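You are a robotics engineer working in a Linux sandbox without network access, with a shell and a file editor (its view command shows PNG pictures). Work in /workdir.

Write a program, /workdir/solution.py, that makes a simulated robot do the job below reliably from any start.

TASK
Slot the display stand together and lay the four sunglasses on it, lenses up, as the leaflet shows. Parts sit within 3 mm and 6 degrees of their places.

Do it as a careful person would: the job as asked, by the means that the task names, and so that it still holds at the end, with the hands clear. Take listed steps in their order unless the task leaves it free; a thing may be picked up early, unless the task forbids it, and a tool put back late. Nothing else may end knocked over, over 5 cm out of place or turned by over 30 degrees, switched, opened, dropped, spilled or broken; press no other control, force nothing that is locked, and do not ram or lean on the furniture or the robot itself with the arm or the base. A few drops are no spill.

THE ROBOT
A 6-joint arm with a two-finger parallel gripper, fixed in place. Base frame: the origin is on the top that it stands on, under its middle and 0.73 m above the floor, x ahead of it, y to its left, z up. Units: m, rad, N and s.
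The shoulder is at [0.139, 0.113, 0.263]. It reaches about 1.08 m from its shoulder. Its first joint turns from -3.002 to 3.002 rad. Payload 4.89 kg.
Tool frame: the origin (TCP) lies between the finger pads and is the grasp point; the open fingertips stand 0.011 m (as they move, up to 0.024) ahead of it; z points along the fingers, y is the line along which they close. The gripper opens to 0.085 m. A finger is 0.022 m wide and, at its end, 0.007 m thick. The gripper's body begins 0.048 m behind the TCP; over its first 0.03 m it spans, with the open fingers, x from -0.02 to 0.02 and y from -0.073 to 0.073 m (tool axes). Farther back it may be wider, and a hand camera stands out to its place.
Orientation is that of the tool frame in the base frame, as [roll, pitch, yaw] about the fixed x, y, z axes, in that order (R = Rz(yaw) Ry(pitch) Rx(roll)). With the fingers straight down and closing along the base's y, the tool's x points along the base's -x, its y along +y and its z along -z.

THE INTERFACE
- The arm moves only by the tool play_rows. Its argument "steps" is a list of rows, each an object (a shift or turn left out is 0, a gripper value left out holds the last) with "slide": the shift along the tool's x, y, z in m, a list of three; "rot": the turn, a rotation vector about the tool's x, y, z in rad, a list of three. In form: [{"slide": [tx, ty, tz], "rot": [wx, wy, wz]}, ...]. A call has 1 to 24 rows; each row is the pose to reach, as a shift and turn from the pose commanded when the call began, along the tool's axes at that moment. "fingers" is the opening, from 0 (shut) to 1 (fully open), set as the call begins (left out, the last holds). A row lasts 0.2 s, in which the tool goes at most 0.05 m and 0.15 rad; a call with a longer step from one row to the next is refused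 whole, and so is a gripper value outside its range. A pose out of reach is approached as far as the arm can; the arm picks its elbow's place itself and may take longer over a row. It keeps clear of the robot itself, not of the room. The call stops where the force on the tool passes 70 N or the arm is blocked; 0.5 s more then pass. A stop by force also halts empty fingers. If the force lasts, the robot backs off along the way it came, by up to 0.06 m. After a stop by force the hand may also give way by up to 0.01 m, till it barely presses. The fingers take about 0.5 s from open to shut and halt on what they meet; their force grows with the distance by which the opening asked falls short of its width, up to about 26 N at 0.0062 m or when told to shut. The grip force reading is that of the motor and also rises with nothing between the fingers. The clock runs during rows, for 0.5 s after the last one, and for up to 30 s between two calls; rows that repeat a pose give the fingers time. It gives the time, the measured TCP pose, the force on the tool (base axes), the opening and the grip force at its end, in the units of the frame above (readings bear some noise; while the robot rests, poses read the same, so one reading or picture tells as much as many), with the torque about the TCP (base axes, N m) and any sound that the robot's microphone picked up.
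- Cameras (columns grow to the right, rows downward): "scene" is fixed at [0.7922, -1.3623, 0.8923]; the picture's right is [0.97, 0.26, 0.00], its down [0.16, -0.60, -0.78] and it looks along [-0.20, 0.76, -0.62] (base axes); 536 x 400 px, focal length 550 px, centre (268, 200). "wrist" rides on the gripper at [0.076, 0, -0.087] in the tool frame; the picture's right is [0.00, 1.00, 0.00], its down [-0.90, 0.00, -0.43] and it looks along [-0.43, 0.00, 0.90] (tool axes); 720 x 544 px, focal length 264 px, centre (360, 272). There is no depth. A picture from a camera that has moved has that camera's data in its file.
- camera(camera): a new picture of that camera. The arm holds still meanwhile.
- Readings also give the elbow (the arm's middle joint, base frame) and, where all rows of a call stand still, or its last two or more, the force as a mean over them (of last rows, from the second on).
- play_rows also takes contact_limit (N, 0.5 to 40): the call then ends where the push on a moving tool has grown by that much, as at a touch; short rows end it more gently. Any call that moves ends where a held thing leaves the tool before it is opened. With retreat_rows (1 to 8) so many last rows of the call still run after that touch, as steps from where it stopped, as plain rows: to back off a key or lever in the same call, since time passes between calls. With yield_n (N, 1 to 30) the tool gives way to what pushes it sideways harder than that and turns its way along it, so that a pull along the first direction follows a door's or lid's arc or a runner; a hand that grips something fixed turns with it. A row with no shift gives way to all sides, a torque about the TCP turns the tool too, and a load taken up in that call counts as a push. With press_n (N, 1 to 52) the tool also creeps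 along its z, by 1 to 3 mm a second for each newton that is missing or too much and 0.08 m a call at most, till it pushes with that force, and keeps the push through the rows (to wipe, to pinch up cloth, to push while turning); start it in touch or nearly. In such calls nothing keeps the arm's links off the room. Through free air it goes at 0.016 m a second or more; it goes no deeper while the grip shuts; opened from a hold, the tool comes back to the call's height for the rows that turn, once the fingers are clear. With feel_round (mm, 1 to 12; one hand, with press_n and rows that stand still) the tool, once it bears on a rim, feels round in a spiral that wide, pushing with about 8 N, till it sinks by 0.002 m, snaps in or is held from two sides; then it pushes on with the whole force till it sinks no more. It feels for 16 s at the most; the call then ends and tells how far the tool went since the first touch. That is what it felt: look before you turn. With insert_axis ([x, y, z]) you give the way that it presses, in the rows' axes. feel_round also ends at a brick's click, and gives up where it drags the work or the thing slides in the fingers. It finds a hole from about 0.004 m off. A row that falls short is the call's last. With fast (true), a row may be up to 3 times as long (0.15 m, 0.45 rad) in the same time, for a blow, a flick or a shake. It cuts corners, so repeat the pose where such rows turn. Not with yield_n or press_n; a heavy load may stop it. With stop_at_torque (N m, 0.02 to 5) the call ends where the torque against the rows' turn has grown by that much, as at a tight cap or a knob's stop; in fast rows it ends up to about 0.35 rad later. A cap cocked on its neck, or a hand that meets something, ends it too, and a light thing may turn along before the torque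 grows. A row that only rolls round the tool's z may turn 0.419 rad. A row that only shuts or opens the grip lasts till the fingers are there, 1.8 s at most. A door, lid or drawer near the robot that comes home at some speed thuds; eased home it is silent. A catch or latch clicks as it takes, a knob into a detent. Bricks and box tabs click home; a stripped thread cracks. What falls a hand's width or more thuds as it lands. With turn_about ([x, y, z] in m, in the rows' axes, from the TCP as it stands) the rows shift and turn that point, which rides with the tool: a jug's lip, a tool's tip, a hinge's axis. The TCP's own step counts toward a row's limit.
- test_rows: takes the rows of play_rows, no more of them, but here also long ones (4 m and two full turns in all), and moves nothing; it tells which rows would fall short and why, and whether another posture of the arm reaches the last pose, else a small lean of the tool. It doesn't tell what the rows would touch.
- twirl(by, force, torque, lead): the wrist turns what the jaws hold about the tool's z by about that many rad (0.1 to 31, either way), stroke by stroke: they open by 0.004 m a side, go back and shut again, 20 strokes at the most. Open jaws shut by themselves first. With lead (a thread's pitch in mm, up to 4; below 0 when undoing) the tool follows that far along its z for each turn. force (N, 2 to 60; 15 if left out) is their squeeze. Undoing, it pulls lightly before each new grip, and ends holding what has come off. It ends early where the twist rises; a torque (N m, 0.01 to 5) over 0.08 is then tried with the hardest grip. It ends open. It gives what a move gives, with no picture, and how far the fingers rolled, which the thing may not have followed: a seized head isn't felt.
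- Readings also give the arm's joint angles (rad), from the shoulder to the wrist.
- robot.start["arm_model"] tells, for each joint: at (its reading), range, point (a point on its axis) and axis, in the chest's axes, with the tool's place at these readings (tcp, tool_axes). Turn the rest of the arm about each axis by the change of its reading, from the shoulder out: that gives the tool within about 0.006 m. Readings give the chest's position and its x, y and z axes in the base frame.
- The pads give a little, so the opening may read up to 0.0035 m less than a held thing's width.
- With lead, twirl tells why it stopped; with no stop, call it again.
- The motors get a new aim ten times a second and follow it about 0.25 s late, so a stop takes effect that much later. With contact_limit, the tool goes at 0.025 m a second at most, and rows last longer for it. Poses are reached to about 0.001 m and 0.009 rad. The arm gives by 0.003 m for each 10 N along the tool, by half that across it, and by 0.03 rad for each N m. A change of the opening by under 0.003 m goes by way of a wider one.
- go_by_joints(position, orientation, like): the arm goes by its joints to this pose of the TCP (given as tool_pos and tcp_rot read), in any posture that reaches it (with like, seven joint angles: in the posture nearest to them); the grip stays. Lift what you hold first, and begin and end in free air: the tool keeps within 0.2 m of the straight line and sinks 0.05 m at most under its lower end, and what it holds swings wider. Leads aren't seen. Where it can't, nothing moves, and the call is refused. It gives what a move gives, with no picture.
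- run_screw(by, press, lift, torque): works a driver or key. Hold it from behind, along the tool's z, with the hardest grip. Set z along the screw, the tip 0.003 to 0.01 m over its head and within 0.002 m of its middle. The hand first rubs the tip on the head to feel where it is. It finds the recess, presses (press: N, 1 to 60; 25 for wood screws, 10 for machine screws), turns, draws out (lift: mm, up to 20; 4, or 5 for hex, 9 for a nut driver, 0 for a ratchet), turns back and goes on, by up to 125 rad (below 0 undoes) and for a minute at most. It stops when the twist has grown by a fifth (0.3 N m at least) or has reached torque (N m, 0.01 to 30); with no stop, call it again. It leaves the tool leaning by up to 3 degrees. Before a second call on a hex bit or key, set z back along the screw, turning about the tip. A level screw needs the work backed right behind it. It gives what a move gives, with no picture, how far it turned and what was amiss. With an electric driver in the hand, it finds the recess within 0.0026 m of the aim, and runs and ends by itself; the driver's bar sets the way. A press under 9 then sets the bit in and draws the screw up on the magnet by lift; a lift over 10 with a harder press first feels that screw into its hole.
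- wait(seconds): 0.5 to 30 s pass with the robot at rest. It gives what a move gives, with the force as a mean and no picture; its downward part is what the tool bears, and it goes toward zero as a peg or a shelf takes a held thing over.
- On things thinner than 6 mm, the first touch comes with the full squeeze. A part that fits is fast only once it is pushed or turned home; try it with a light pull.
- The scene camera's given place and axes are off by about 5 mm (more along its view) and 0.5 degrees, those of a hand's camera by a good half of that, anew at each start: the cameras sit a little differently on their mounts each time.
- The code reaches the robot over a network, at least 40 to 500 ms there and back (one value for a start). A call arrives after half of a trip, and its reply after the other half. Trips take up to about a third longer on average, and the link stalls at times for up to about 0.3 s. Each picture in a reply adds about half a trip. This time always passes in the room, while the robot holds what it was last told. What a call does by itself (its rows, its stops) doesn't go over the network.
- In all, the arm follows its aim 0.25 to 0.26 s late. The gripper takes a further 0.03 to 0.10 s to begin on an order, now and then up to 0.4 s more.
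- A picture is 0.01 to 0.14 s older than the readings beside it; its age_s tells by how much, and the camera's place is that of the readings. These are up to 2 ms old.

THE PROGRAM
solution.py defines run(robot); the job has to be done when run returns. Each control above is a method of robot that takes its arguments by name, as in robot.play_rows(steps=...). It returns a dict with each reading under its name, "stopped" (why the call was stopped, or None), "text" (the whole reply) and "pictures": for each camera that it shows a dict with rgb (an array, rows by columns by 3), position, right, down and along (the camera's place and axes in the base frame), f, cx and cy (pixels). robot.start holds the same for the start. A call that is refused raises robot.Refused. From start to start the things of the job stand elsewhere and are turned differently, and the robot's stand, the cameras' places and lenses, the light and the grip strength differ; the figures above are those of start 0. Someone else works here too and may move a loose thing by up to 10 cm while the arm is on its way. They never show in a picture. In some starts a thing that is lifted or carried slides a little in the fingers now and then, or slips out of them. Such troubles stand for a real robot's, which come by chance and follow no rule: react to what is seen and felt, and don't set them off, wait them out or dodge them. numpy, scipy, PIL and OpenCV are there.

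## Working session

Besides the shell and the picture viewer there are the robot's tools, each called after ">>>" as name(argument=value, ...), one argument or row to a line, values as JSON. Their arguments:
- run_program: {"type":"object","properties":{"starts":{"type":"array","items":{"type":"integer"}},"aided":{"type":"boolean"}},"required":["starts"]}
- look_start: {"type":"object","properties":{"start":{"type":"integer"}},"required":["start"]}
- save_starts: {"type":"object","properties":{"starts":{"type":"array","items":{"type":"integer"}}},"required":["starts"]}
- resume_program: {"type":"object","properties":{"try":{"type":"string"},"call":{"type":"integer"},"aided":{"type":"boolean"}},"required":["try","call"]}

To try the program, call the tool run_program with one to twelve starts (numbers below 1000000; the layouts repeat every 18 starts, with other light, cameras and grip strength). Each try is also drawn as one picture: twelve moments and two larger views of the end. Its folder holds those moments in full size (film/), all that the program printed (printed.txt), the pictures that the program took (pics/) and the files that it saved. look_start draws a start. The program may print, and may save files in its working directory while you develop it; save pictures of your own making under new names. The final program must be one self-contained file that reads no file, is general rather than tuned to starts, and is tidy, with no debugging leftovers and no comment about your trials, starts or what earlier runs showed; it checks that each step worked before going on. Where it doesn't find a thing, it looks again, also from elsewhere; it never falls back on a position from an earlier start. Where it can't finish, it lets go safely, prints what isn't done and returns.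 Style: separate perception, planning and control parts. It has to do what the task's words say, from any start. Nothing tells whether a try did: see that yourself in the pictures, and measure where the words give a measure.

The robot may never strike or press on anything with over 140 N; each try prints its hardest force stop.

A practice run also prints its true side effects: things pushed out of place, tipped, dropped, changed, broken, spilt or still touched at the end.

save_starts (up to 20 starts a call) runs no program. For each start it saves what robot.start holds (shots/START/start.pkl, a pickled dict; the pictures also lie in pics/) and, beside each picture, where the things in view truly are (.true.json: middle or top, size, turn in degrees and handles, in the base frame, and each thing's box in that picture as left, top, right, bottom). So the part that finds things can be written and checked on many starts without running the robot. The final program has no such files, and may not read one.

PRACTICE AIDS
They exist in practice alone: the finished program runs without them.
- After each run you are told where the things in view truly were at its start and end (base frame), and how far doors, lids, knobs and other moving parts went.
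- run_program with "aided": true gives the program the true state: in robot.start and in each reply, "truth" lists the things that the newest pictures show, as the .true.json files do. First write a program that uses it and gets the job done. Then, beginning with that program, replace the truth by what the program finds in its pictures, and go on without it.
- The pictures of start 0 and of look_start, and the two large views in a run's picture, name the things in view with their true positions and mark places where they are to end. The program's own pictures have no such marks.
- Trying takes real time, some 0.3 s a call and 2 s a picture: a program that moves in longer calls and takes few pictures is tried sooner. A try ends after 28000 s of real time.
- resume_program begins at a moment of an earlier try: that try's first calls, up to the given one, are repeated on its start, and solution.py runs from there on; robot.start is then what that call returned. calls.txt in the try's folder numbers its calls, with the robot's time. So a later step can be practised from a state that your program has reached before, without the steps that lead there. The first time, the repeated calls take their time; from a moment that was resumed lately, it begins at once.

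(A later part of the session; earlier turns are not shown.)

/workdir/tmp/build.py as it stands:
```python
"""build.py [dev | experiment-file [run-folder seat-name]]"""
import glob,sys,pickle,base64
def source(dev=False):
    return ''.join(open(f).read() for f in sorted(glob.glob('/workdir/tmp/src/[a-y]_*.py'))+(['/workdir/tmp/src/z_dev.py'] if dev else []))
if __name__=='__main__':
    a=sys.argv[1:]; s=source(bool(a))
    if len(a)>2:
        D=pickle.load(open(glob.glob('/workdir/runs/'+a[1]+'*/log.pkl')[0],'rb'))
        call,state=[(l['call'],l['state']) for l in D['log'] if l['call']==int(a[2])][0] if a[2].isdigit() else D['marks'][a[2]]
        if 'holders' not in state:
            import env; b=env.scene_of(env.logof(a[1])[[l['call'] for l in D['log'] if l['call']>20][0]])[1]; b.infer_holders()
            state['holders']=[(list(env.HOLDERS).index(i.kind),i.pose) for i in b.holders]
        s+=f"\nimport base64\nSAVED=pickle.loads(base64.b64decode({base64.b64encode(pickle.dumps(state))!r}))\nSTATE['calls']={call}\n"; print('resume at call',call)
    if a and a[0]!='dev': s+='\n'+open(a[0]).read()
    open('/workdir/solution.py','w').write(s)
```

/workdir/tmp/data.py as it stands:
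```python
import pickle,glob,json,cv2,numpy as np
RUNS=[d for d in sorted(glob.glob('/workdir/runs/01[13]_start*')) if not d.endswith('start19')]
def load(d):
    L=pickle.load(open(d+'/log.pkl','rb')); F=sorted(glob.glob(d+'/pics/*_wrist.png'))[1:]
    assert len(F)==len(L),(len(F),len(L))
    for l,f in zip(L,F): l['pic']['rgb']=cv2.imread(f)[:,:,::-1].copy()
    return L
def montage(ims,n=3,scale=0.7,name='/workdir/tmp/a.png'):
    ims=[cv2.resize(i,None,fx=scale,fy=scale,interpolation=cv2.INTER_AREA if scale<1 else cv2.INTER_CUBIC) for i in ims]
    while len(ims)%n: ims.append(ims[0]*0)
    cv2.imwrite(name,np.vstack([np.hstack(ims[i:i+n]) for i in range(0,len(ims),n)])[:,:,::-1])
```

```bash
cd /workdir/runs; grep -v "refine\|search \|length\|fingers " 063_start132/trace.txt | cut -c1-220 | head -90; for s in 133 134 135; do echo; grep "DROP\|examine\|grasp\|laid" 063_start$s/trace.txt | cut -c1-200; done
```

```text
  leaflet [  89.9 -503.7   -0.     0.     0.   -62.8]
    layby [567.3 141.6   0.   -0.   -0.   -0. ]
== yellow sunglasses call 18
    grasp True 35 [33. -0. 38.] [   0.    0. -100.] cost 0.0 room 3.9 at [ 438.2 -227.8    9.9] tilt 0.01
    way out [ 0. -0.]
  DROP 31 [449.8  96.1  21.8] 7.501466055827947 133
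    anyway ['0.95,0.93*0.96/502', '0.74,0.72*0.96/470', '0.79,0.74*0.90/218'] [469.8 -98.7  74.5]
    anyway ['1.00,1.00*0.97/319', '1.00,1.00*0.97/319', '1.00,1.00*0.97/319'] [440.9  95.7  -0.7]
    anyway ['0.99,0.99*0.81/402', '0.99,0.99*0.81/403', '0.97,0.97*0.74/405'] [ 279.4 -217.    -0.7]
    anyway ['0.99,0.99*0.89/236', '0.99,0.99*0.89/236', '0.99,0.99*0.89/236'] [ 279.1 -216.6   -0.2]
  examine 53 True [ 278.8 -219.2   10. ] [99.8 -6.8 -0. ] [  0.  -0. 100.]
    grasp True 35 [33. -0. 38.] [   0.    0. -100.] cost 0.0 room 7.3 at [ 278.8 -219.2   10. ] tilt 0.0
    way out [0. 0.]
== green sunglasses call 65
    grasp True 35 [33. -0. 38.] [   0.    0. -100.] cost 0.0 room 25.3 at [ 246.4 -286.1   10. ] tilt 0.0
    way out [0. 0.]
  DROP 77 [282.8 144.4  25.1] 10.087921924437644 4
    anyway ['0.99,0.99*0.93/235', '0.99,0.99*0.93/235', '0.99,0.99*0.93/235'] [298.8 159.1  11.5]
    anyway ['0.98,0.98*0.99/236', '0.98,0.98*0.99/236', '0.98,0.98*0.99/236'] [298.9 159.3  10.6]
  examine 98 True [308.4 163.   11.9] [-37.2  92.7  -3.8] [85.7 35.9 37. ]
    test 99 6 [290.7 182.8  46.8] [ 35.7  10.5 -92.8] [ 30.7 -95.2   1. ] 1.72 would fall short: row 2, 3, 4, 5, 6 (row 2: the arm would meet the robot's body; short by 0.01 m and 0.401 rad; another posture of the arm re
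    test 100 3 [290.7 182.8  46.8] [ 35.7  10.5 -92.8] [-30.7  95.2  -1. ] -1.42 would fall short: row 1, 2, 3 (row 1: the arm would meet the robot's body; short by 0.047 m and 0.244 rad; another posture of the arm reach
    test 101 3 [292.6 177.8  46.2] [ 26.5  34.8 -89.9] [-38.9  89.2  23.1] -0.99 would fall short: row 1, 2, 3 (row 1: the arm would meet the robot's body; short by 0.039 m and 0.297 rad; another posture of the arm reach
    test 102 6 [292.6 177.8  46.2] [ 26.5  34.8 -89.9] [ 38.9 -89.2 -23.1] 2.15 would fall short: row 2, 3, 4, 5, 6 (row 2: the arm would meet the robot's body; short by 0.008 m and 0.471 rad; another posture of the arm 
    test 103 6 [293.3 178.7  44. ] [ 26.5  34.8 -89.9] [ 38.9 -89.2 -23.1] 2.14 would fall short: row 2, 3, 4, 5, 6 (row 2: the arm would meet the robot's body; short by 0.008 m and 0.471 rad; another posture of the arm 
    test 104 3 [293.3 178.7  44. ] [ 26.5  34.8 -89.9] [-38.9  89.2  23.1] -1.0 would fall short: row 1, 2, 3 (row 1: the arm would meet the robot's body; short by 0.039 m and 0.297 rad; another posture of the arm reache
    test 105 6 [294.9 173.3  44.3] [ 15.6  56.7 -80.9] [ 44.4 -77.2 -45.5] 2.59 would fall short: row 3, 4, 5, 6 (row 3: the arm would meet the robot's body; short by 0.01 m and 0.663 rad; another posture of the arm reac
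    test 106 3 [294.9 173.3  44.3] [ 15.6  56.7 -80.9] [-44.4  77.2  45.5] -0.55 would fall short: row 1, 2, 3 (row 1: the arm would meet the robot's body; short by 0.032 m and 0.436 rad; another posture of the arm reach
    test 107 6 [295.3 174.7  42.3] [ 15.6  56.7 -80.9] [ 44.4 -77.2 -45.5] 2.58 would fall short: row 3, 4, 5, 6 (row 3: the arm would meet the robot's body; short by 0.01 m and 0.663 rad; another posture of the arm reac
    test 108 3 [295.3 174.7  42.3] [ 15.6  56.7 -80.9] [-44.4  77.2  45.5] -0.56 would fall short: row 1, 2, 3 (row 1: the arm would meet the robot's body; short by 0.032 m and 0.436 rad; another posture of the arm reach
    no grasp [308.4 163.   11.9]
    test 109 6 [320.  177.4  25.4] [  -0.    0. -100.] [ 37.2 -92.8  -0. ] 1.79 would fall short: row 5 (row 5: the arm would meet the robot's body; short by 0.018 m and 0.0 rad; another posture of the arm reaches the la
    test 110 3 [320.  177.4  25.4] [   0.   -0. -100.] [-37.2  92.8  -0. ] -1.35 would fall short: row 2 (row 2: the arm would meet the robot's body; short by 0.018 m and 0.0 rad; another posture of the arm reaches the l
    test 111 6 [320.  177.4  25.4] [  -0.    0. -100.] [ 37.2 -92.8  -0. ] 1.79 would fall short: row 5 (row 5: the arm would meet the robot's body; short by 0.018 m and 0.0 rad; another posture of the arm reaches the la
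    test 112 3 [320.  177.4  25.4] [   0.   -0. -100.] [-37.2  92.8  -0. ] -1.35 would fall short: row 2 (row 2: the arm would meet the robot's body; short by 0.018 m and 0.0 rad; another posture of the arm reaches the l
    test 113 6 [320.  177.4  26.8] [  -0.    0. -100.] [ 37.2 -92.8  -0. ] 1.79 would fall short: row 5 (row 5: the arm would meet the robot's body; short by 0.017 m and 0.0 rad; another posture of the arm reaches the la
    test 114 3 [320.  177.4  26.8] [   0.   -0. -100.] [-37.2  92.8  -0. ] -1.35 would fall short: row 2 (row 2: the arm would meet the robot's body; short by 0.018 m and 0.0 rad; another posture of the arm reaches the l
    test 115 6 [320.  177.4  28.8] [  -0.    0. -100.] [ 37.2 -92.8  -0. ] 1.79 would fall short: row 5 (row 5: the arm would meet the robot's body; short by 0.015 m and 0.0 rad; another posture of the arm reaches the la
    test 116 3 [320.  177.4  28.8] [   0.   -0. -100.] [-37.2  92.8  -0. ] -1.35 would fall short: row 2 (row 2: the arm would meet the robot's body; short by 0.015 m and 0.0 rad; another posture of the arm reaches the l
    anyway ['0.97,0.97*0.98/236', '0.97,0.97*0.98/236', '0.97,0.97*0.98/236'] [300.4 160.   10.5]
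  examine 134 True [310.  163.5  11.9] [-34.8  93.7  -3.8] [86.1 33.5 38.2]
    test 135 6 [292.5 183.4  46.7] [ 37.1  10.  -92.3] [ 28.2 -95.9   0.9] 1.68 would fall short: row 2, 3, 4, 5, 6 (row 2: the arm would meet the robot's body; short by 0.01 m and 0.401 rad; another posture of the arm r
    test 136 3 [292.5 183.4  46.7] [ 37.1  10.  -92.3] [-28.2  95.9  -0.9] -1.46 would fall short: row 1, 2, 3 (row 1: the arm would meet the robot's body; short by 0.047 m and 0.262 rad; another posture of the arm reach
    test 137 3 [294.2 178.4  46.1] [ 28.5  34.5 -89.4] [-36.9  90.1  23. ] -1.02 would fall short: row 1, 2, 3 (row 1: the arm would meet the robot's body; short by 0.04 m and 0.314 rad; another posture of the arm reache
    test 138 6 [294.2 178.4  46.1] [ 28.5  34.5 -89.4] [ 36.9 -90.1 -23. ] 2.12 would fall short: row 2, 3, 4, 5, 6 (row 2: the arm would meet the robot's body; short by 0.009 m and 0.489 rad; another posture of the arm 
    test 139 6 [294.9 179.2  43.9] [ 28.5  34.5 -89.4] [ 36.9 -90.1 -23. ] 2.11 would fall short: row 2, 3, 4, 5, 6 (row 2: the arm would meet the robot's body; short by 0.009 m and 0.489 rad; another posture of the arm 
    test 140 3 [294.9 179.2  43.9] [ 28.5  34.5 -89.4] [-36.9  90.1  23. ] -1.03 would fall short: row 1, 2, 3 (row 1: the arm would meet the robot's body; short by 0.04 m and 0.314 rad; another posture of the arm reache
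    test 141 6 [296.4 173.8  44.2] [ 18.   56.7 -80.4] [ 43.  -78.1 -45.4] 2.58 would fall short: row 3, 4, 5, 6 (row 3: the arm would meet the robot's body; short by 0.01 m and 0.698 rad; another posture of the arm reac
    test 142 3 [296.4 173.8  44.2] [ 18.   56.7 -80.4] [-43.   78.1  45.4] -0.56 would fall short: row 1, 2, 3 (row 1: the arm would meet the robot's body; short by 0.032 m and 0.436 rad; another posture of the arm reach
    test 143 6 [296.8 175.2  42.2] [ 18.   56.7 -80.4] [ 43.  -78.1 -45.4] 2.57 would fall short: row 3, 4, 5, 6 (row 3: the arm would meet the robot's body; short by 0.01 m and 0.698 rad; another posture of the arm reac
    test 144 3 [296.8 175.2  42.2] [ 18.   56.7 -80.4] [-43.   78.1  45.4] -0.57 would fall short: row 1, 2, 3 (row 1: the arm would meet the robot's body; short by 0.032 m and 0.436 rad; another posture of the arm reach
    no grasp [310.  163.5  11.9]
    test 145 6 [320.5 167.4  25.4] [  -0.    0. -100.] [ 34.8 -93.8  -0. ] 1.8 would fall short: row 5 (row 5: the arm would meet the robot's body; short by 0.019 m and 0.0 rad; another posture of the arm reaches the las
    test 146 3 [320.5 167.4  25.4] [   0.   -0. -100.] [-34.8  93.8  -0. ] -1.34 would fall short: row 2 (row 2: the arm would meet the robot's body; short by 0.023 m and 0.0 rad; another posture of the arm reaches the l
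    test 147 6 [319.4 170.2  25.4] [  -0.    0. -100.] [ 34.8 -93.8  -0. ] 1.79 would fall short: row 5 (row 5: the arm would meet the robot's body; short by 0.017 m and 0.0 rad; another posture of the arm reaches the la
    test 148 3 [319.4 170.2  25.4] [   0.   -0. -100.] [-34.8  93.8  -0. ] -1.35 would fall short: row 2 (row 2: the arm would meet the robot's body; short by 0.02 m and 0.0 rad; another posture of the arm reaches the la
    test 149 6 [318.4 173.   25.4] [  -0.    0. -100.] [ 34.8 -93.8  -0. ] 1.78 would fall short: row 5 (row 5: the arm would meet the robot's body; short by 0.013 m and 0.0 rad; another posture of the arm reaches the la
    test 150 3 [318.4 173.   25.4] [   0.   -0. -100.] [-34.8  93.8  -0. ] -1.36 would fall short: row 2 (row 2: the arm would meet the robot's body; short by 0.014 m and 0.0 rad; another posture of the arm reaches the l
    test 151 6 [317.3 175.8  25.4] [  -0.    0. -100.] [ 34.8 -93.8  -0. ] 1.77 would fall short: row 5 (row 5: the arm would meet the robot's body; short by 0.007 m and 0.0 rad; another posture of the arm reaches the la
    test 152 3 [317.3 175.8  25.4] [   0.   -0. -100.] [-34.8  93.8  -0. ] -1.37 would fall short: row 2 (row 2: the arm would meet the robot's body; short by 0.007 m and 0.0 rad; another posture of the arm reaches the l
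    test 153 6 [320.5 167.4  25.4] [  -0.    0. -100.] [ 34.8 -93.8  -0. ] 1.8 would fall short: row 5 (row 5: the arm would meet the robot's body; short by 0.019 m and 0.0 rad; another posture of the arm reaches the las
    test 154 3 [320.5 167.4  25.4] [   0.   -0. -100.] [-34.8  93.8  -0. ] -1.34 would fall short: row 2 (row 2: the arm would meet the robot's body; short by 0.023 m and 0.0 rad; another posture of the arm reaches the l
    test 155 6 [319.4 170.2  25.4] [  -0.    0. -100.] [ 34.8 -93.8  -0. ] 1.79 would fall short: row 5 (row 5: the arm would meet the robot's body; short by 0.017 m and 0.0 rad; another posture of the arm reaches the la
    test 156 3 [319.4 170.2  25.4] [   0.   -0. -100.] [-34.8  93.8  -0. ] -1.35 would fall short: row 2 (row 2: the arm would meet the robot's body; short by 0.02 m and 0.0 rad; another posture of the arm reaches the la
    test 157 6 [318.4 173.   25.4] [  -0.    0. -100.] [ 34.8 -93.8  -0. ] 1.78 would fall short: row 5 (row 5: the arm would meet the robot's body; short by 0.013 m and 0.0 rad; another posture of the arm reaches the la
    test 158 3 [318.4 173.   25.4] [   0.   -0. -100.] [-34.8  93.8  -0. ] -1.36 would fall short: row 2 (row 2: the arm would meet the robot's body; short by 0.014 m and 0.0 rad; another posture of the arm reaches the l
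    test 159 6 [317.3 175.8  25.4] [  -0.    0. -100.] [ 34.8 -93.8  -0. ] 1.77 would fall short: row 5 (row 5: the arm would meet the robot's body; short by 0.007 m and 0.0 rad; another posture of the arm reaches the la
    test 160 3 [317.3 175.8  25.4] [   0.   -0. -100.] [-34.8  93.8  -0. ] -1.37 would fall short: row 2 (row 2: the arm would meet the robot's body; short by 0.007 m and 0.0 rad; another posture of the arm reaches the l
    test 161 6 [320.5 167.4  27. ] [  -0.    0. -100.] [ 34.8 -93.8  -0. ] 1.8 would fall short: row 5 (row 5: the arm would meet the robot's body; short by 0.018 m and 0.0 rad; another posture of the arm reaches the las
    test 162 3 [320.5 167.4  27. ] [   0.   -0. -100.] [-34.8  93.8  -0. ] -1.34 would fall short: row 2 (row 2: the arm would meet the robot's body; short by 0.021 m and 0.0 rad; another posture of the arm reaches the l
    test 163 6 [319.4 170.2  27. ] [  -0.    0. -100.] [ 34.8 -93.8  -0. ] 1.79 would fall short: row 5 (row 5: the arm would meet the robot's body; short by 0.015 m and 0.0 rad; another posture of the arm reaches the la
    test 164 3 [319.4 170.2  27. ] [   0.   -0. -100.] [-34.8  93.8  -0. ] -1.35 would fall short: row 2 (row 2: the arm would meet the robot's body; short by 0.018 m and 0.0 rad; another posture of the arm reaches the l
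    test 165 6 [318.4 173.   27. ] [  -0.    0. -100.] [ 34.8 -93.8  -0. ] 1.78 would fall short: row 5 (row 5: the arm would meet the robot's body; short by 0.012 m and 0.0 rad; another posture of the arm reaches the la
    test 166 3 [318.4 173.   27. ] [   0.   -0. -100.] [-34.8  93.8  -0. ] -1.36 would fall short: row 2 (row 2: the arm would meet the robot's body; short by 0.012 m and 0.0 rad; another posture of the arm reaches the l
    test 167 6 [317.3 175.8  26.7] [  -0.    0. -100.] [ 34.8 -93.8  -0. ] 1.77 would fall short: row 5 (row 5: the arm would meet the robot's body; short by 0.005 m and 0.0 rad; another posture of the arm reaches the la
    test 168 3 [317.3 175.8  26.7] [   0.   -0. -100.] [-34.8  93.8  -0. ] -1.37 would fall short: row 2 (row 2: the arm would meet the robot's body; short by 0.006 m and 0.0 rad; another posture of the arm reaches the l
    test 169 6 [320.5 167.4  29. ] [  -0.    0. -100.] [ 34.8 -93.8  -0. ] 1.8 would fall short: row 5 (row 5: the arm would meet the robot's body; short by 0.016 m and 0.0 rad; another posture of the arm reaches the las
    test 170 3 [320.5 167.4  29. ] [   0.   -0. -100.] [-34.8  93.8  -0. ] -1.34 would fall short: row 2 (row 2: the arm would meet the robot's body; short by 0.019 m and 0.0 rad; another posture of the arm reaches the l
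    test 171 6 [319.4 170.2  29. ] [  -0.    0. -100.] [ 34.8 -93.8  -0. ] 1.79 would fall short: row 5 (row 5: the arm would meet the robot's body; short by 0.013 m and 0.0 rad; another posture of the arm reaches the la
    test 172 3 [319.4 170.2  29. ] [   0.   -0. -100.] [-34.8  93.8  -0. ] -1.35 would fall short: row 2 (row 2: the arm would meet the robot's body; short by 0.017 m and 0.0 rad; another posture of the arm reaches the l
    test 173 6 [318.4 173.   29. ] [  -0.    0. -100.] [ 34.8 -93.8  -0. ] 1.78 would fall short: row 5 (row 5: the arm would meet the robot's body; short by 0.008 m and 0.0 rad; another posture of the arm reaches the la
    test 174 3 [318.4 173.   29. ] [   0.   -0. -100.] [-34.8  93.8  -0. ] -1.36 would fall short: row 2 (row 2: the arm would meet the robot's body; short by 0.008 m and 0.0 rad; another posture of the arm reaches the l
    anyway ['0.98,0.98*0.98/236', '0.98,0.98*0.98/236', '0.98,0.98*0.98/236'] [300.2 159.8  10.3]
  examine 193 True [309.8 163.3  11.7] [-34.7  93.7  -4.2] [86.  33.6 38.5]
    test 194 6 [292.2 183.3  46.5] [ 37.5   9.8 -92.2] [ 28.2 -95.9   1.3] 1.68 would fall short: row 2, 3, 4, 5, 6 (row 2: the arm would meet the robot's body; short by 0.01 m and 0.401 rad; another posture of the arm r
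    test 195 3 [292.2 183.3  46.5] [ 37.5   9.8 -92.2] [-28.2  95.9  -1.3] -1.46 would fall short: row 1, 2, 3 (row 1: the arm would meet the robot's body; short by 0.046 m and 0.262 rad; another posture of the arm reach
    test 196 3 [293.9 178.3  45.9] [ 28.9  34.3 -89.4] [-36.9  90.1  22.6] -1.02 would fall short: row 1, 2, 3 (row 1: the arm would meet the robot's body; short by 0.04 m and 0.314 rad; no clear posture reaches the last
    test 197 6 [293.9 178.3  45.9] [ 28.9  34.3 -89.4] [ 36.9 -90.1 -22.6] 2.12 would fall short: row 2, 3, 4, 5, 6 (row 2: the arm would meet the robot's body; short by 0.009 m and 0.506 rad; no clear posture reaches th
    test 198 6 [294.7 179.1  43.7] [ 28.9  34.3 -89.4] [ 36.9 -90.1 -22.6] 2.11 would fall short: row 2, 3, 4, 5, 6 (row 2: the arm would meet the robot's body; short by 0.009 m and 0.506 rad; another posture of the arm 
    test 199 3 [294.7 179.1  43.7] [ 28.9  34.3 -89.4] [-36.9  90.1  22.6] -1.03 would fall short: row 1, 2, 3 (row 1: the arm would meet the robot's body; short by 0.04 m and 0.314 rad; another posture of the arm reache

    grasp True 35 [33. -0. 38.] [   0.    0. -100.] cost 0.0 room 15.0 at [ 521.6 -203.5    9.9] tilt 0.0
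  DROP 32 [467.9  54.2  20.4] 6.30750405241438 36
    grasp True 35 [33. -0. 38.] [   0.    0. -100.] cost 0.0 room 102.6 at [465.5  55.3   9.9] tilt 0.0
    grasp True 35 [33. -0. 38.] [   0.    0. -100.] cost 0.0 room 14.9 at [ 312.7 -284.7   10.1] tilt 0.0
  DROP 73 [500.8  89.4  25.7] 10.514732967757638 27
    grasp True 35 [33. -0. 38.] [   0.    0. -100.] cost 0.0 room 20.0 at [493.4  94.7   9.9] tilt 0.0

    grasp True 35 [33. -0. 38.] [   0.    0. -100.] cost 0.0 room 23.2 at [ 545.  -291.3   10.1] tilt 0.0
  DROP 31 [492.8  66.9  21.9] 7.361569827138595 97
    grasp True 35 [33. -0. 38.] [   0.    0. -100.] cost 0.0 room 20.0 at [493.9  70.5   9.9] tilt 0.0
    grasp True 35 [33. -0. 38.] [   0.    0. -100.] cost 0.0 room 6.0 at [ 539.7 -222.5    9.9] tilt 0.0
  DROP 75 [453.9  36.1  20.5] 6.360167197177553 42
  examine 94 True [459.   35.9  10. ] [24.5 96.9 -0. ] [  0.   0. 100.]
    grasp True 35 [33. -0. 38.] [   0.    0. -100.] cost 0.0 room 20.0 at [459.   35.9  10. ] tilt 0.0

    grasp True 35 [33. -0. 38.] [   0.    0. -100.] cost 0.0 room 26.5 at [ 268.  -286.6   10. ] tilt 0.0
  DROP 31 [483.5  63.6  21.1] 6.835803790097401 34
    grasp True 35 [33. -0. 38.] [   0.    0. -100.] cost 0.0 room 62.6 at [484.   65.9  10. ] tilt 0.0
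    grasp True 35 [33. -0. 38.] [   0.    0. -100.] cost 0.0 room 2.5 at [ 299.5 -189.1    9.9] tilt 0.0
```

View /workdir/runs/063_start132/film.png

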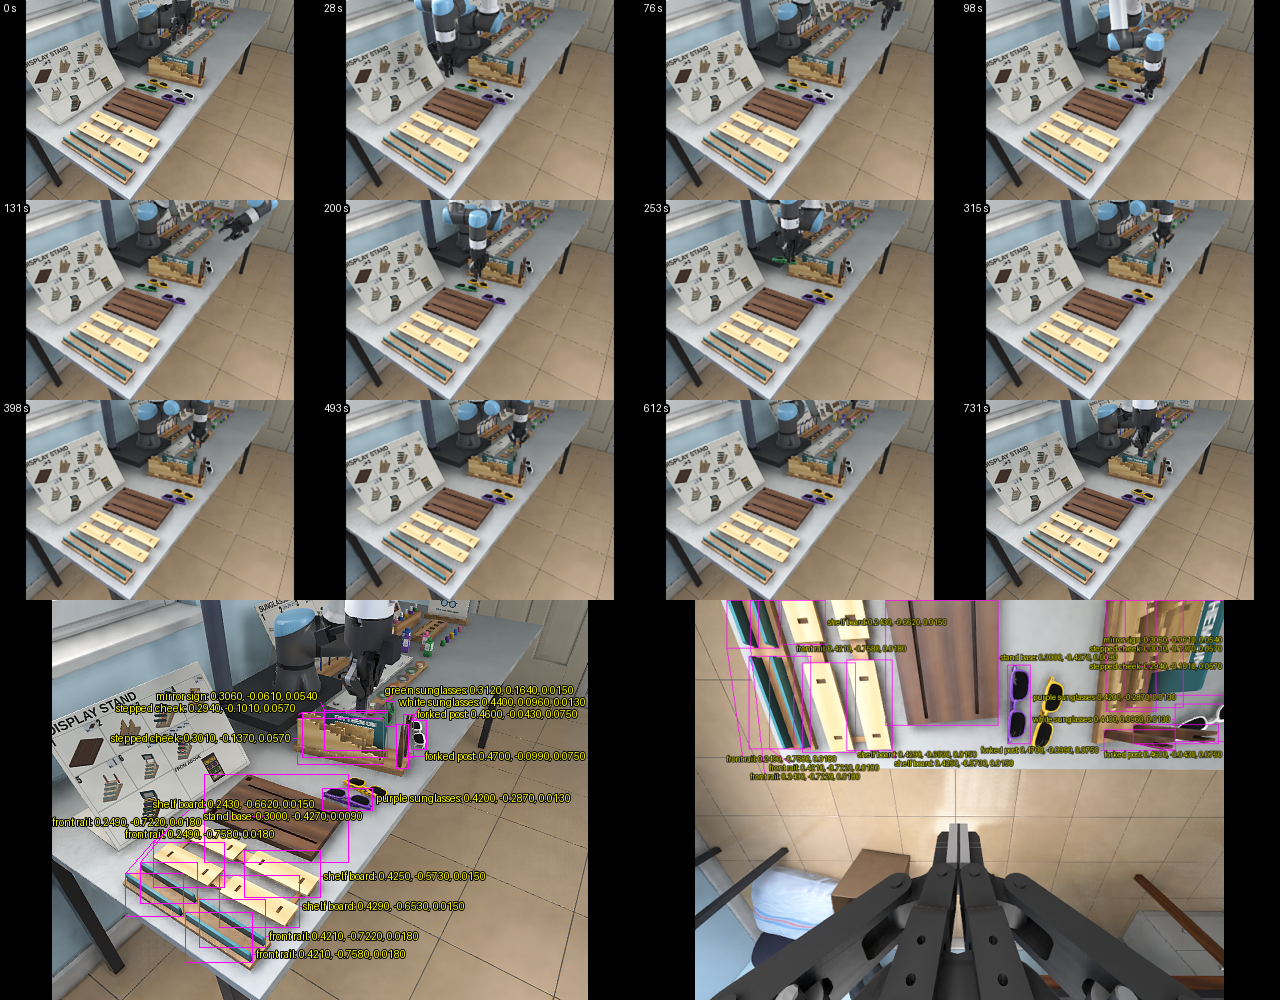

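```bash
cd /workdir/runs; head -60 063_start132/trace.txt | cut -c1-220; ls 063_start132/pics | head -30; cat /workdir/tmp/raw.py; cat /workdir/tmp/env.py
```

```text
    search 0.93,0.92*1.00/624 0.86,0.85*1.00/627 0.86,0.84*1.00/627 0.86,0.84*1.00/627 0.86,0.84*1.00/627 [-98.4 -26.9   0.   -0.    0.   81.7]
    search 0.65,0.62*0.99/524 0.56,0.48*0.96/533 0.55,0.50*0.92/551 0.46,0.45*0.99/517 0.38,0.36*0.90/570 [-2.1  1.4  0.   0.  -0.  -0.5]
    search 0.55,0.54*0.99/671 0.55,0.54*0.99/671 0.55,0.53*0.99/670 0.49,0.44*0.96/671 0.36,0.34*0.91/671 [-4.7 -0.7  0.  -0.   0.  -0.5]
    search 0.67,0.65*1.00/519 0.67,0.63*1.00/518 0.41,0.39*0.98/504 0.38,0.36*0.97/475 0.37,0.36*0.96/462 [-1.8 -0.6  0.  -0.   0.   0.2]
    refine 1.00,1.00*0.98/3931 [ 0.4  0.4  0.   0.  -0.  -0.3]
    refine 0.92,0.92*0.98/3949 [-0.4 -0.4  0.  -0.   0.  -0.2]
    refine 1.00,0.99*0.98/517 [0. 0. 0. 0. 0. 0.]
    refine 0.99,0.99*0.99/669 [ 0. -0.  0.  0. -0. -0.]
    refine 1.00,0.99*1.00/513 [-0.  0.  0.  0. -0. -0.]
    search 0.94,0.92*1.00/540 0.94,0.93*0.90/553 0.83,0.80*0.90/550 0.69,0.63*0.99/532 0.66,0.58*0.98/527 [-98.9 233.3  -0.    0.   -0.  175.1]
    search 0.98,0.98*0.99/238 0.95,0.95*0.99/220 0.93,0.93*0.98/232 0.93,0.93*0.97/232 0.93,0.93*0.97/232 [  20.9 -352.1   -0.     0.     0.    -0.5]
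    search 0.97,0.97*0.97/522 0.97,0.97*0.97/522 0.93,0.93*1.00/678 0.93,0.93*1.00/678 0.89,0.88*1.00/701 [-157.  -292.3   -0.    -0.     0.    51.2]
    search 0.90,0.88*0.95/228 0.90,0.88*0.95/228 0.66,0.60*0.87/187 0.65,0.60*0.87/188 0.70,0.63*0.59/238 [ 60.2 326.7   0.   -0.   -0.  159.5]
    search 0.86,0.85*0.82/396 0.86,0.84*0.82/396 0.58,0.54*0.70/396 0.55,0.52*0.67/396 0.71,0.66*0.44/352 [-94.9 309.9   0.   -0.   -0.  174.7]
    search 0.92,0.92*0.98/290 0.92,0.92*0.98/290 0.72,0.71*0.74/304 0.62,0.59*0.65/304 0.65,0.61*0.57/307 [  38.9  144.3   -0.    -0.    -0.  -133.3]
    search 0.93,0.93*0.88/354 0.80,0.78*0.72/354 0.68,0.65*0.53/354 0.61,0.55*0.49/354 0.57,0.51*0.40/354 [-153.4   86.    -0.     0.     0.   127.3]
    search 0.97,0.97*0.88/348 0.84,0.83*0.70/354 0.71,0.67*0.54/341 0.67,0.63*0.51/354 0.70,0.64*0.45/354 [19.7 82.7 -0.   0.  -0.  27.2]
    search 0.92,0.92*0.92/290 0.92,0.92*0.92/290 1.00,1.00*0.83/341 0.87,0.87*0.80/338 0.66,0.62*0.54/354 [  38.9  144.3   -0.    -0.    -0.  -133.3]
    search 0.82,0.79*0.94/712 0.72,0.69*0.94/655 0.72,0.69*0.93/655 0.70,0.68*0.94/619 0.57,0.54*0.94/647 [ 40.2 -17.3  -0.    0.    0.  -62.8]
  leaflet [  89.9 -503.7   -0.     0.     0.   -62.8]
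    search 1.00,0.95*1.00/166 1.00,1.00*0.88/166 1.00,1.00*0.87/166 1.00,1.00*0.43/166 1.00,1.00*0.43/166 [-28.7   0.   -0.    0.    0.   -2.6]
    layby [567.3 141.6   0.   -0.   -0.   -0. ]
== yellow sunglasses call 18
    search 0.99,0.99*0.89/118 0.63,0.57*0.61/118 0.63,0.60*0.52/118 0.48,0.45*0.37/118 0.46,0.41*0.35/118 [-0.3  0.2 -0.  -3.1  0.1  4.5]
    length 0.99,0.99*0.89/118 [-0.3  0.2 -0.1 -3.1  0.1  4.6]
    search 0.99,0.99*0.89/118 0.64,0.62*0.46/118 0.58,0.51*0.43/118 0.39,0.36*0.41/118 0.44,0.40*0.35/118 [-0.   0.1 -0.  -3.3  0.  -0.4]
    length 0.99,0.99*0.89/118 [-0.   0.1 -0.  -3.5  0.  -0.3]
    grasp True 35 [33. -0. 38.] [   0.    0. -100.] cost 0.0 room 3.9 at [ 438.2 -227.8    9.9] tilt 0.01
    way out [ 0. -0.]
    refine 0.99,0.99*0.91/118 [ 0.2 -0.1 -0.3 -3.7  0.6  0.2]
    fingers 0 34.4 [-0.3  0.4  0. ]
  DROP 31 [449.8  96.1  21.8] 7.501466055827947 133
    fingers 60 59.9 [-1.  -0.2  0.4]
    refine 1.00,1.00*0.96/2124 [ 0.1 -0.2 -0.   0.  -0.  -0.2]
    refine 0.93,0.91*0.78/762 [ 0.  -0.1 -0.   0.  -0.  -0. ]
    refine 0.92,0.90*0.61/782 [-0.  -0.1 -0.   0.  -0.  -0.8]
    refine 0.97,0.97*0.99/275 [-0.2 -0.3 -0.   0.  -0.   0. ]
    refine 0.96,0.96*0.98/244 [-0.3 -0.3 -0.   0.   0.   0.3]
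    refine 0.93,0.93*0.99/232 [ 0.1 -0.3 -0.   0.  -0.  -0.4]
    refine 0.95,0.95*0.99/228 [ 0.1 -0.2 -0.   0.  -0.  -1. ]
    refine 0.98,0.97*0.98/480 [ 0.1 -0.2 -0.  -0.  -0.  -0.1]
    refine 0.92,0.92*1.00/639 [ 0.1 -0.2  0.  -0.  -0.   0.2]
    refine 0.92,0.92*1.00/745 [ 0.2 -0.2  0.  -0.  -0.  -0.4]
    refine 0.94,0.94*1.00/692 [ 0.1 -0.2  0.  -0.  -0.   0.6]
    refine 0.92,0.91*0.93/489 [-0.2 -0.3  0.   0.   0.   4.6]
    refine 0.46,0.41*0.76/465 [ 0.9  0.8  0.  -0.  -0.   1.6]
    refine 0.91,0.89*0.85/496 [ 0.7 -0.  -0.  -0.  -0.  -1.1]
    refine 0.07,0.05*0.01/472 [ 0.  -0.4  0.   0.  -0.  -0.8]
    refine 0.97,0.97*0.89/354 [ 0.2 -0.1 -0.   0.   0.  -4.6]
    refine 0.95,0.95*0.78/472 [ 0.2  0.2 -0.   0.  -0.   5.5]
    anyway ['0.95,0.93*0.96/502', '0.74,0.72*0.96/470', '0.79,0.74*0.90/218'] [469.8 -98.7  74.5]
    search 0.96,0.94*0.96/491 0.96,0.94*0.96/491 0.96,0.94*0.96/491 0.93,0.91*0.95/489 0.92,0.91*0.95/489 [ 69.8 271.3   0.    0.   -0.  181.4]
    anyway ['1.00,1.00*0.97/319', '1.00,1.00*0.97/319', '1.00,1.00*0.97/319'] [440.9  95.7  -0.7]
    search 1.00,1.00*0.97/319 0.92,0.91*0.93/319 0.75,0.74*0.60/324 0.74,0.74*0.56/324 0.55,0.52*0.50/354 [  40.7  465.4   -0.    -0.     0.  2134.7]
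    anyway ['0.99,0.99*0.81/402', '0.99,0.99*0.81/403', '0.97,0.97*0.74/405'] [ 279.4 -217.    -0.7]
    search 0.92,0.92*0.70/435 0.82,0.82*0.71/435 1.00,1.00*0.50/319 0.92,0.91*0.46/319 0.72,0.71*0.55/417 [-120.5  153.    -0.     0.     0.   -70. ]
    anyway ['0.99,0.99*0.89/236', '0.99,0.99*0.89/236', '0.99,0.99*0.89/236'] [ 279.1 -216.6   -0.2]
  examine 53 True [ 278.8 -219.2   10. ] [99.8 -6.8 -0. ] [  0.  -0. 100.]
    grasp True 35 [33. -0. 38.] [   0.    0. -100.] cost 0.0 room 7.3 at [ 278.8 -219.2   10. ] tilt 0.0
    way out [0. 0.]
000_scene.json
000_scene.png
000_wrist.json
000_wrist.png
004_wrist.json
004_wrist.png
008_wrist.json
008_wrist.png
011_wrist.json
011_wrist.png
014_wrist.json
014_wrist.png
016_wrist.json
016_wrist.png
020_wrist.json
020_wrist.png
023_wrist.json
023_wrist.png
026_wrist.json
026_wrist.png
030_wrist.json
030_wrist.png
033_wrist.json
033_wrist.png
037_wrist.json
037_wrist.png
059_wrist.json
059_wrist.png
061_wrist.json
061_wrist.png
"""raw.py RUN call[:x0,y0,w] ... -> raw pictures (or crops) in a.png"""
from env import *
tiles=[]
for a in sys.argv[1:]:
    if '_' in a: L=logof(a); continue
    c,*k=a.split(':'); im=cv2.imread(L[min(k for k in L if k>=int(c))]['file'])[:,:,::-1]
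    if k: x,y,w=map(int,k[0].split(',')); im=im[y:y+w*3//4,x:x+w]
    tiles.append(cv2.resize(im,(560,420),interpolation=cv2.INTER_CUBIC))
montage(tiles,min(len(tiles),3 if len(tiles)>4 else 2),1.0 if len(tiles)<5 else 0.85)
import sys,time,pickle,glob,json,cv2,numpy as np; sys.path.insert(0,'/workdir/tmp')
import build
from data import montage
open('/workdir/tmp/_all.py','w').write(build.source())
from _all import *
np.set_printoptions(precision=2,suppress=True,linewidth=170)
KINDLIST=KINDS; KINDS={x.kind.name:x.kind for x in SEATS}; SEAT={x.name:x for x in SEATS}
def p6(T): t=twist_of(T); return np.r_[t[:3],t[3:]*1000]
def fs(f): return f'{f.support:.2f},{f.outline:.2f}*{f.tint:.2f}/{f.visible}'
def rundir(n): return glob.glob(f'/workdir/runs/{n}*')[0]
def logof(n):
    d=rundir(n); L=pickle.load(open(d+'/log.pkl','rb'))['log']; F=sorted((f for f in glob.glob(d+'/pics/*.png') if not f.split('/')[-1].startswith('000_')),key=lambda f:int(f.split('/')[-1].split('_')[0]))[-len(L):]
    for l,f in zip(L,F): l['file']=f
    return {l['call']:l for l in L}
def scene_of(l):
    s=l['state']; cam=Camera(); cam.correction,cam.cast=s['correction'],s['cast']; b=Bench()
    b.base=None if s['base'] is None else Item(BASE,s['base']); b.fitted={SEAT[n]:Item(SEAT[n].kind,p) for n,p in s['fitted'].items()}; b.loose=[Item(KINDS[n],p) for n,p in s['loose']]
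    for i,f in zip(b.loose,s.get('astray',[])): i.astray=f
    b.holders=[Item(list(HOLDERS)[k],p) for k,p in s.get('holders',[])]; b.layby=s.get('layby'); b.leaflet=None if s.get('leaflet') is None else Item(LEAFLET,s['leaflet'])
    v=View(dict(l['pic'],rgb=cv2.imread(l['file'])[:,:,::-1].copy()),s['opening'],cam)
    return v,b,(s['load'] and (KINDS[s['load'][0]],s['load'][1]))
def draw(view,items,scale=2):
    im=cv2.resize(view.image.astype(np.uint8),None,fx=scale,fy=scale,interpolation=cv2.INTER_CUBIC)
    bodies=[b for i in items for b in i.bodies]
    for i in items:
        P=carry(i.pose,i.kind.shape.edges[:,0]); ok=view.visible(P,bodies)
        for q in view.project(P[ok]): cv2.circle(im,tuple(int(v) for v in (q+0.5)*scale*8-4),6,(255,0,255),-1,cv2.LINE_AA,3)
    return im
def overlay(l,scale=2):
    v,b,h=scene_of(l); return draw(v,(b.items() if b.base else [])+([Item(h[0],v.tool@h[1])] if h else []),scale)
```

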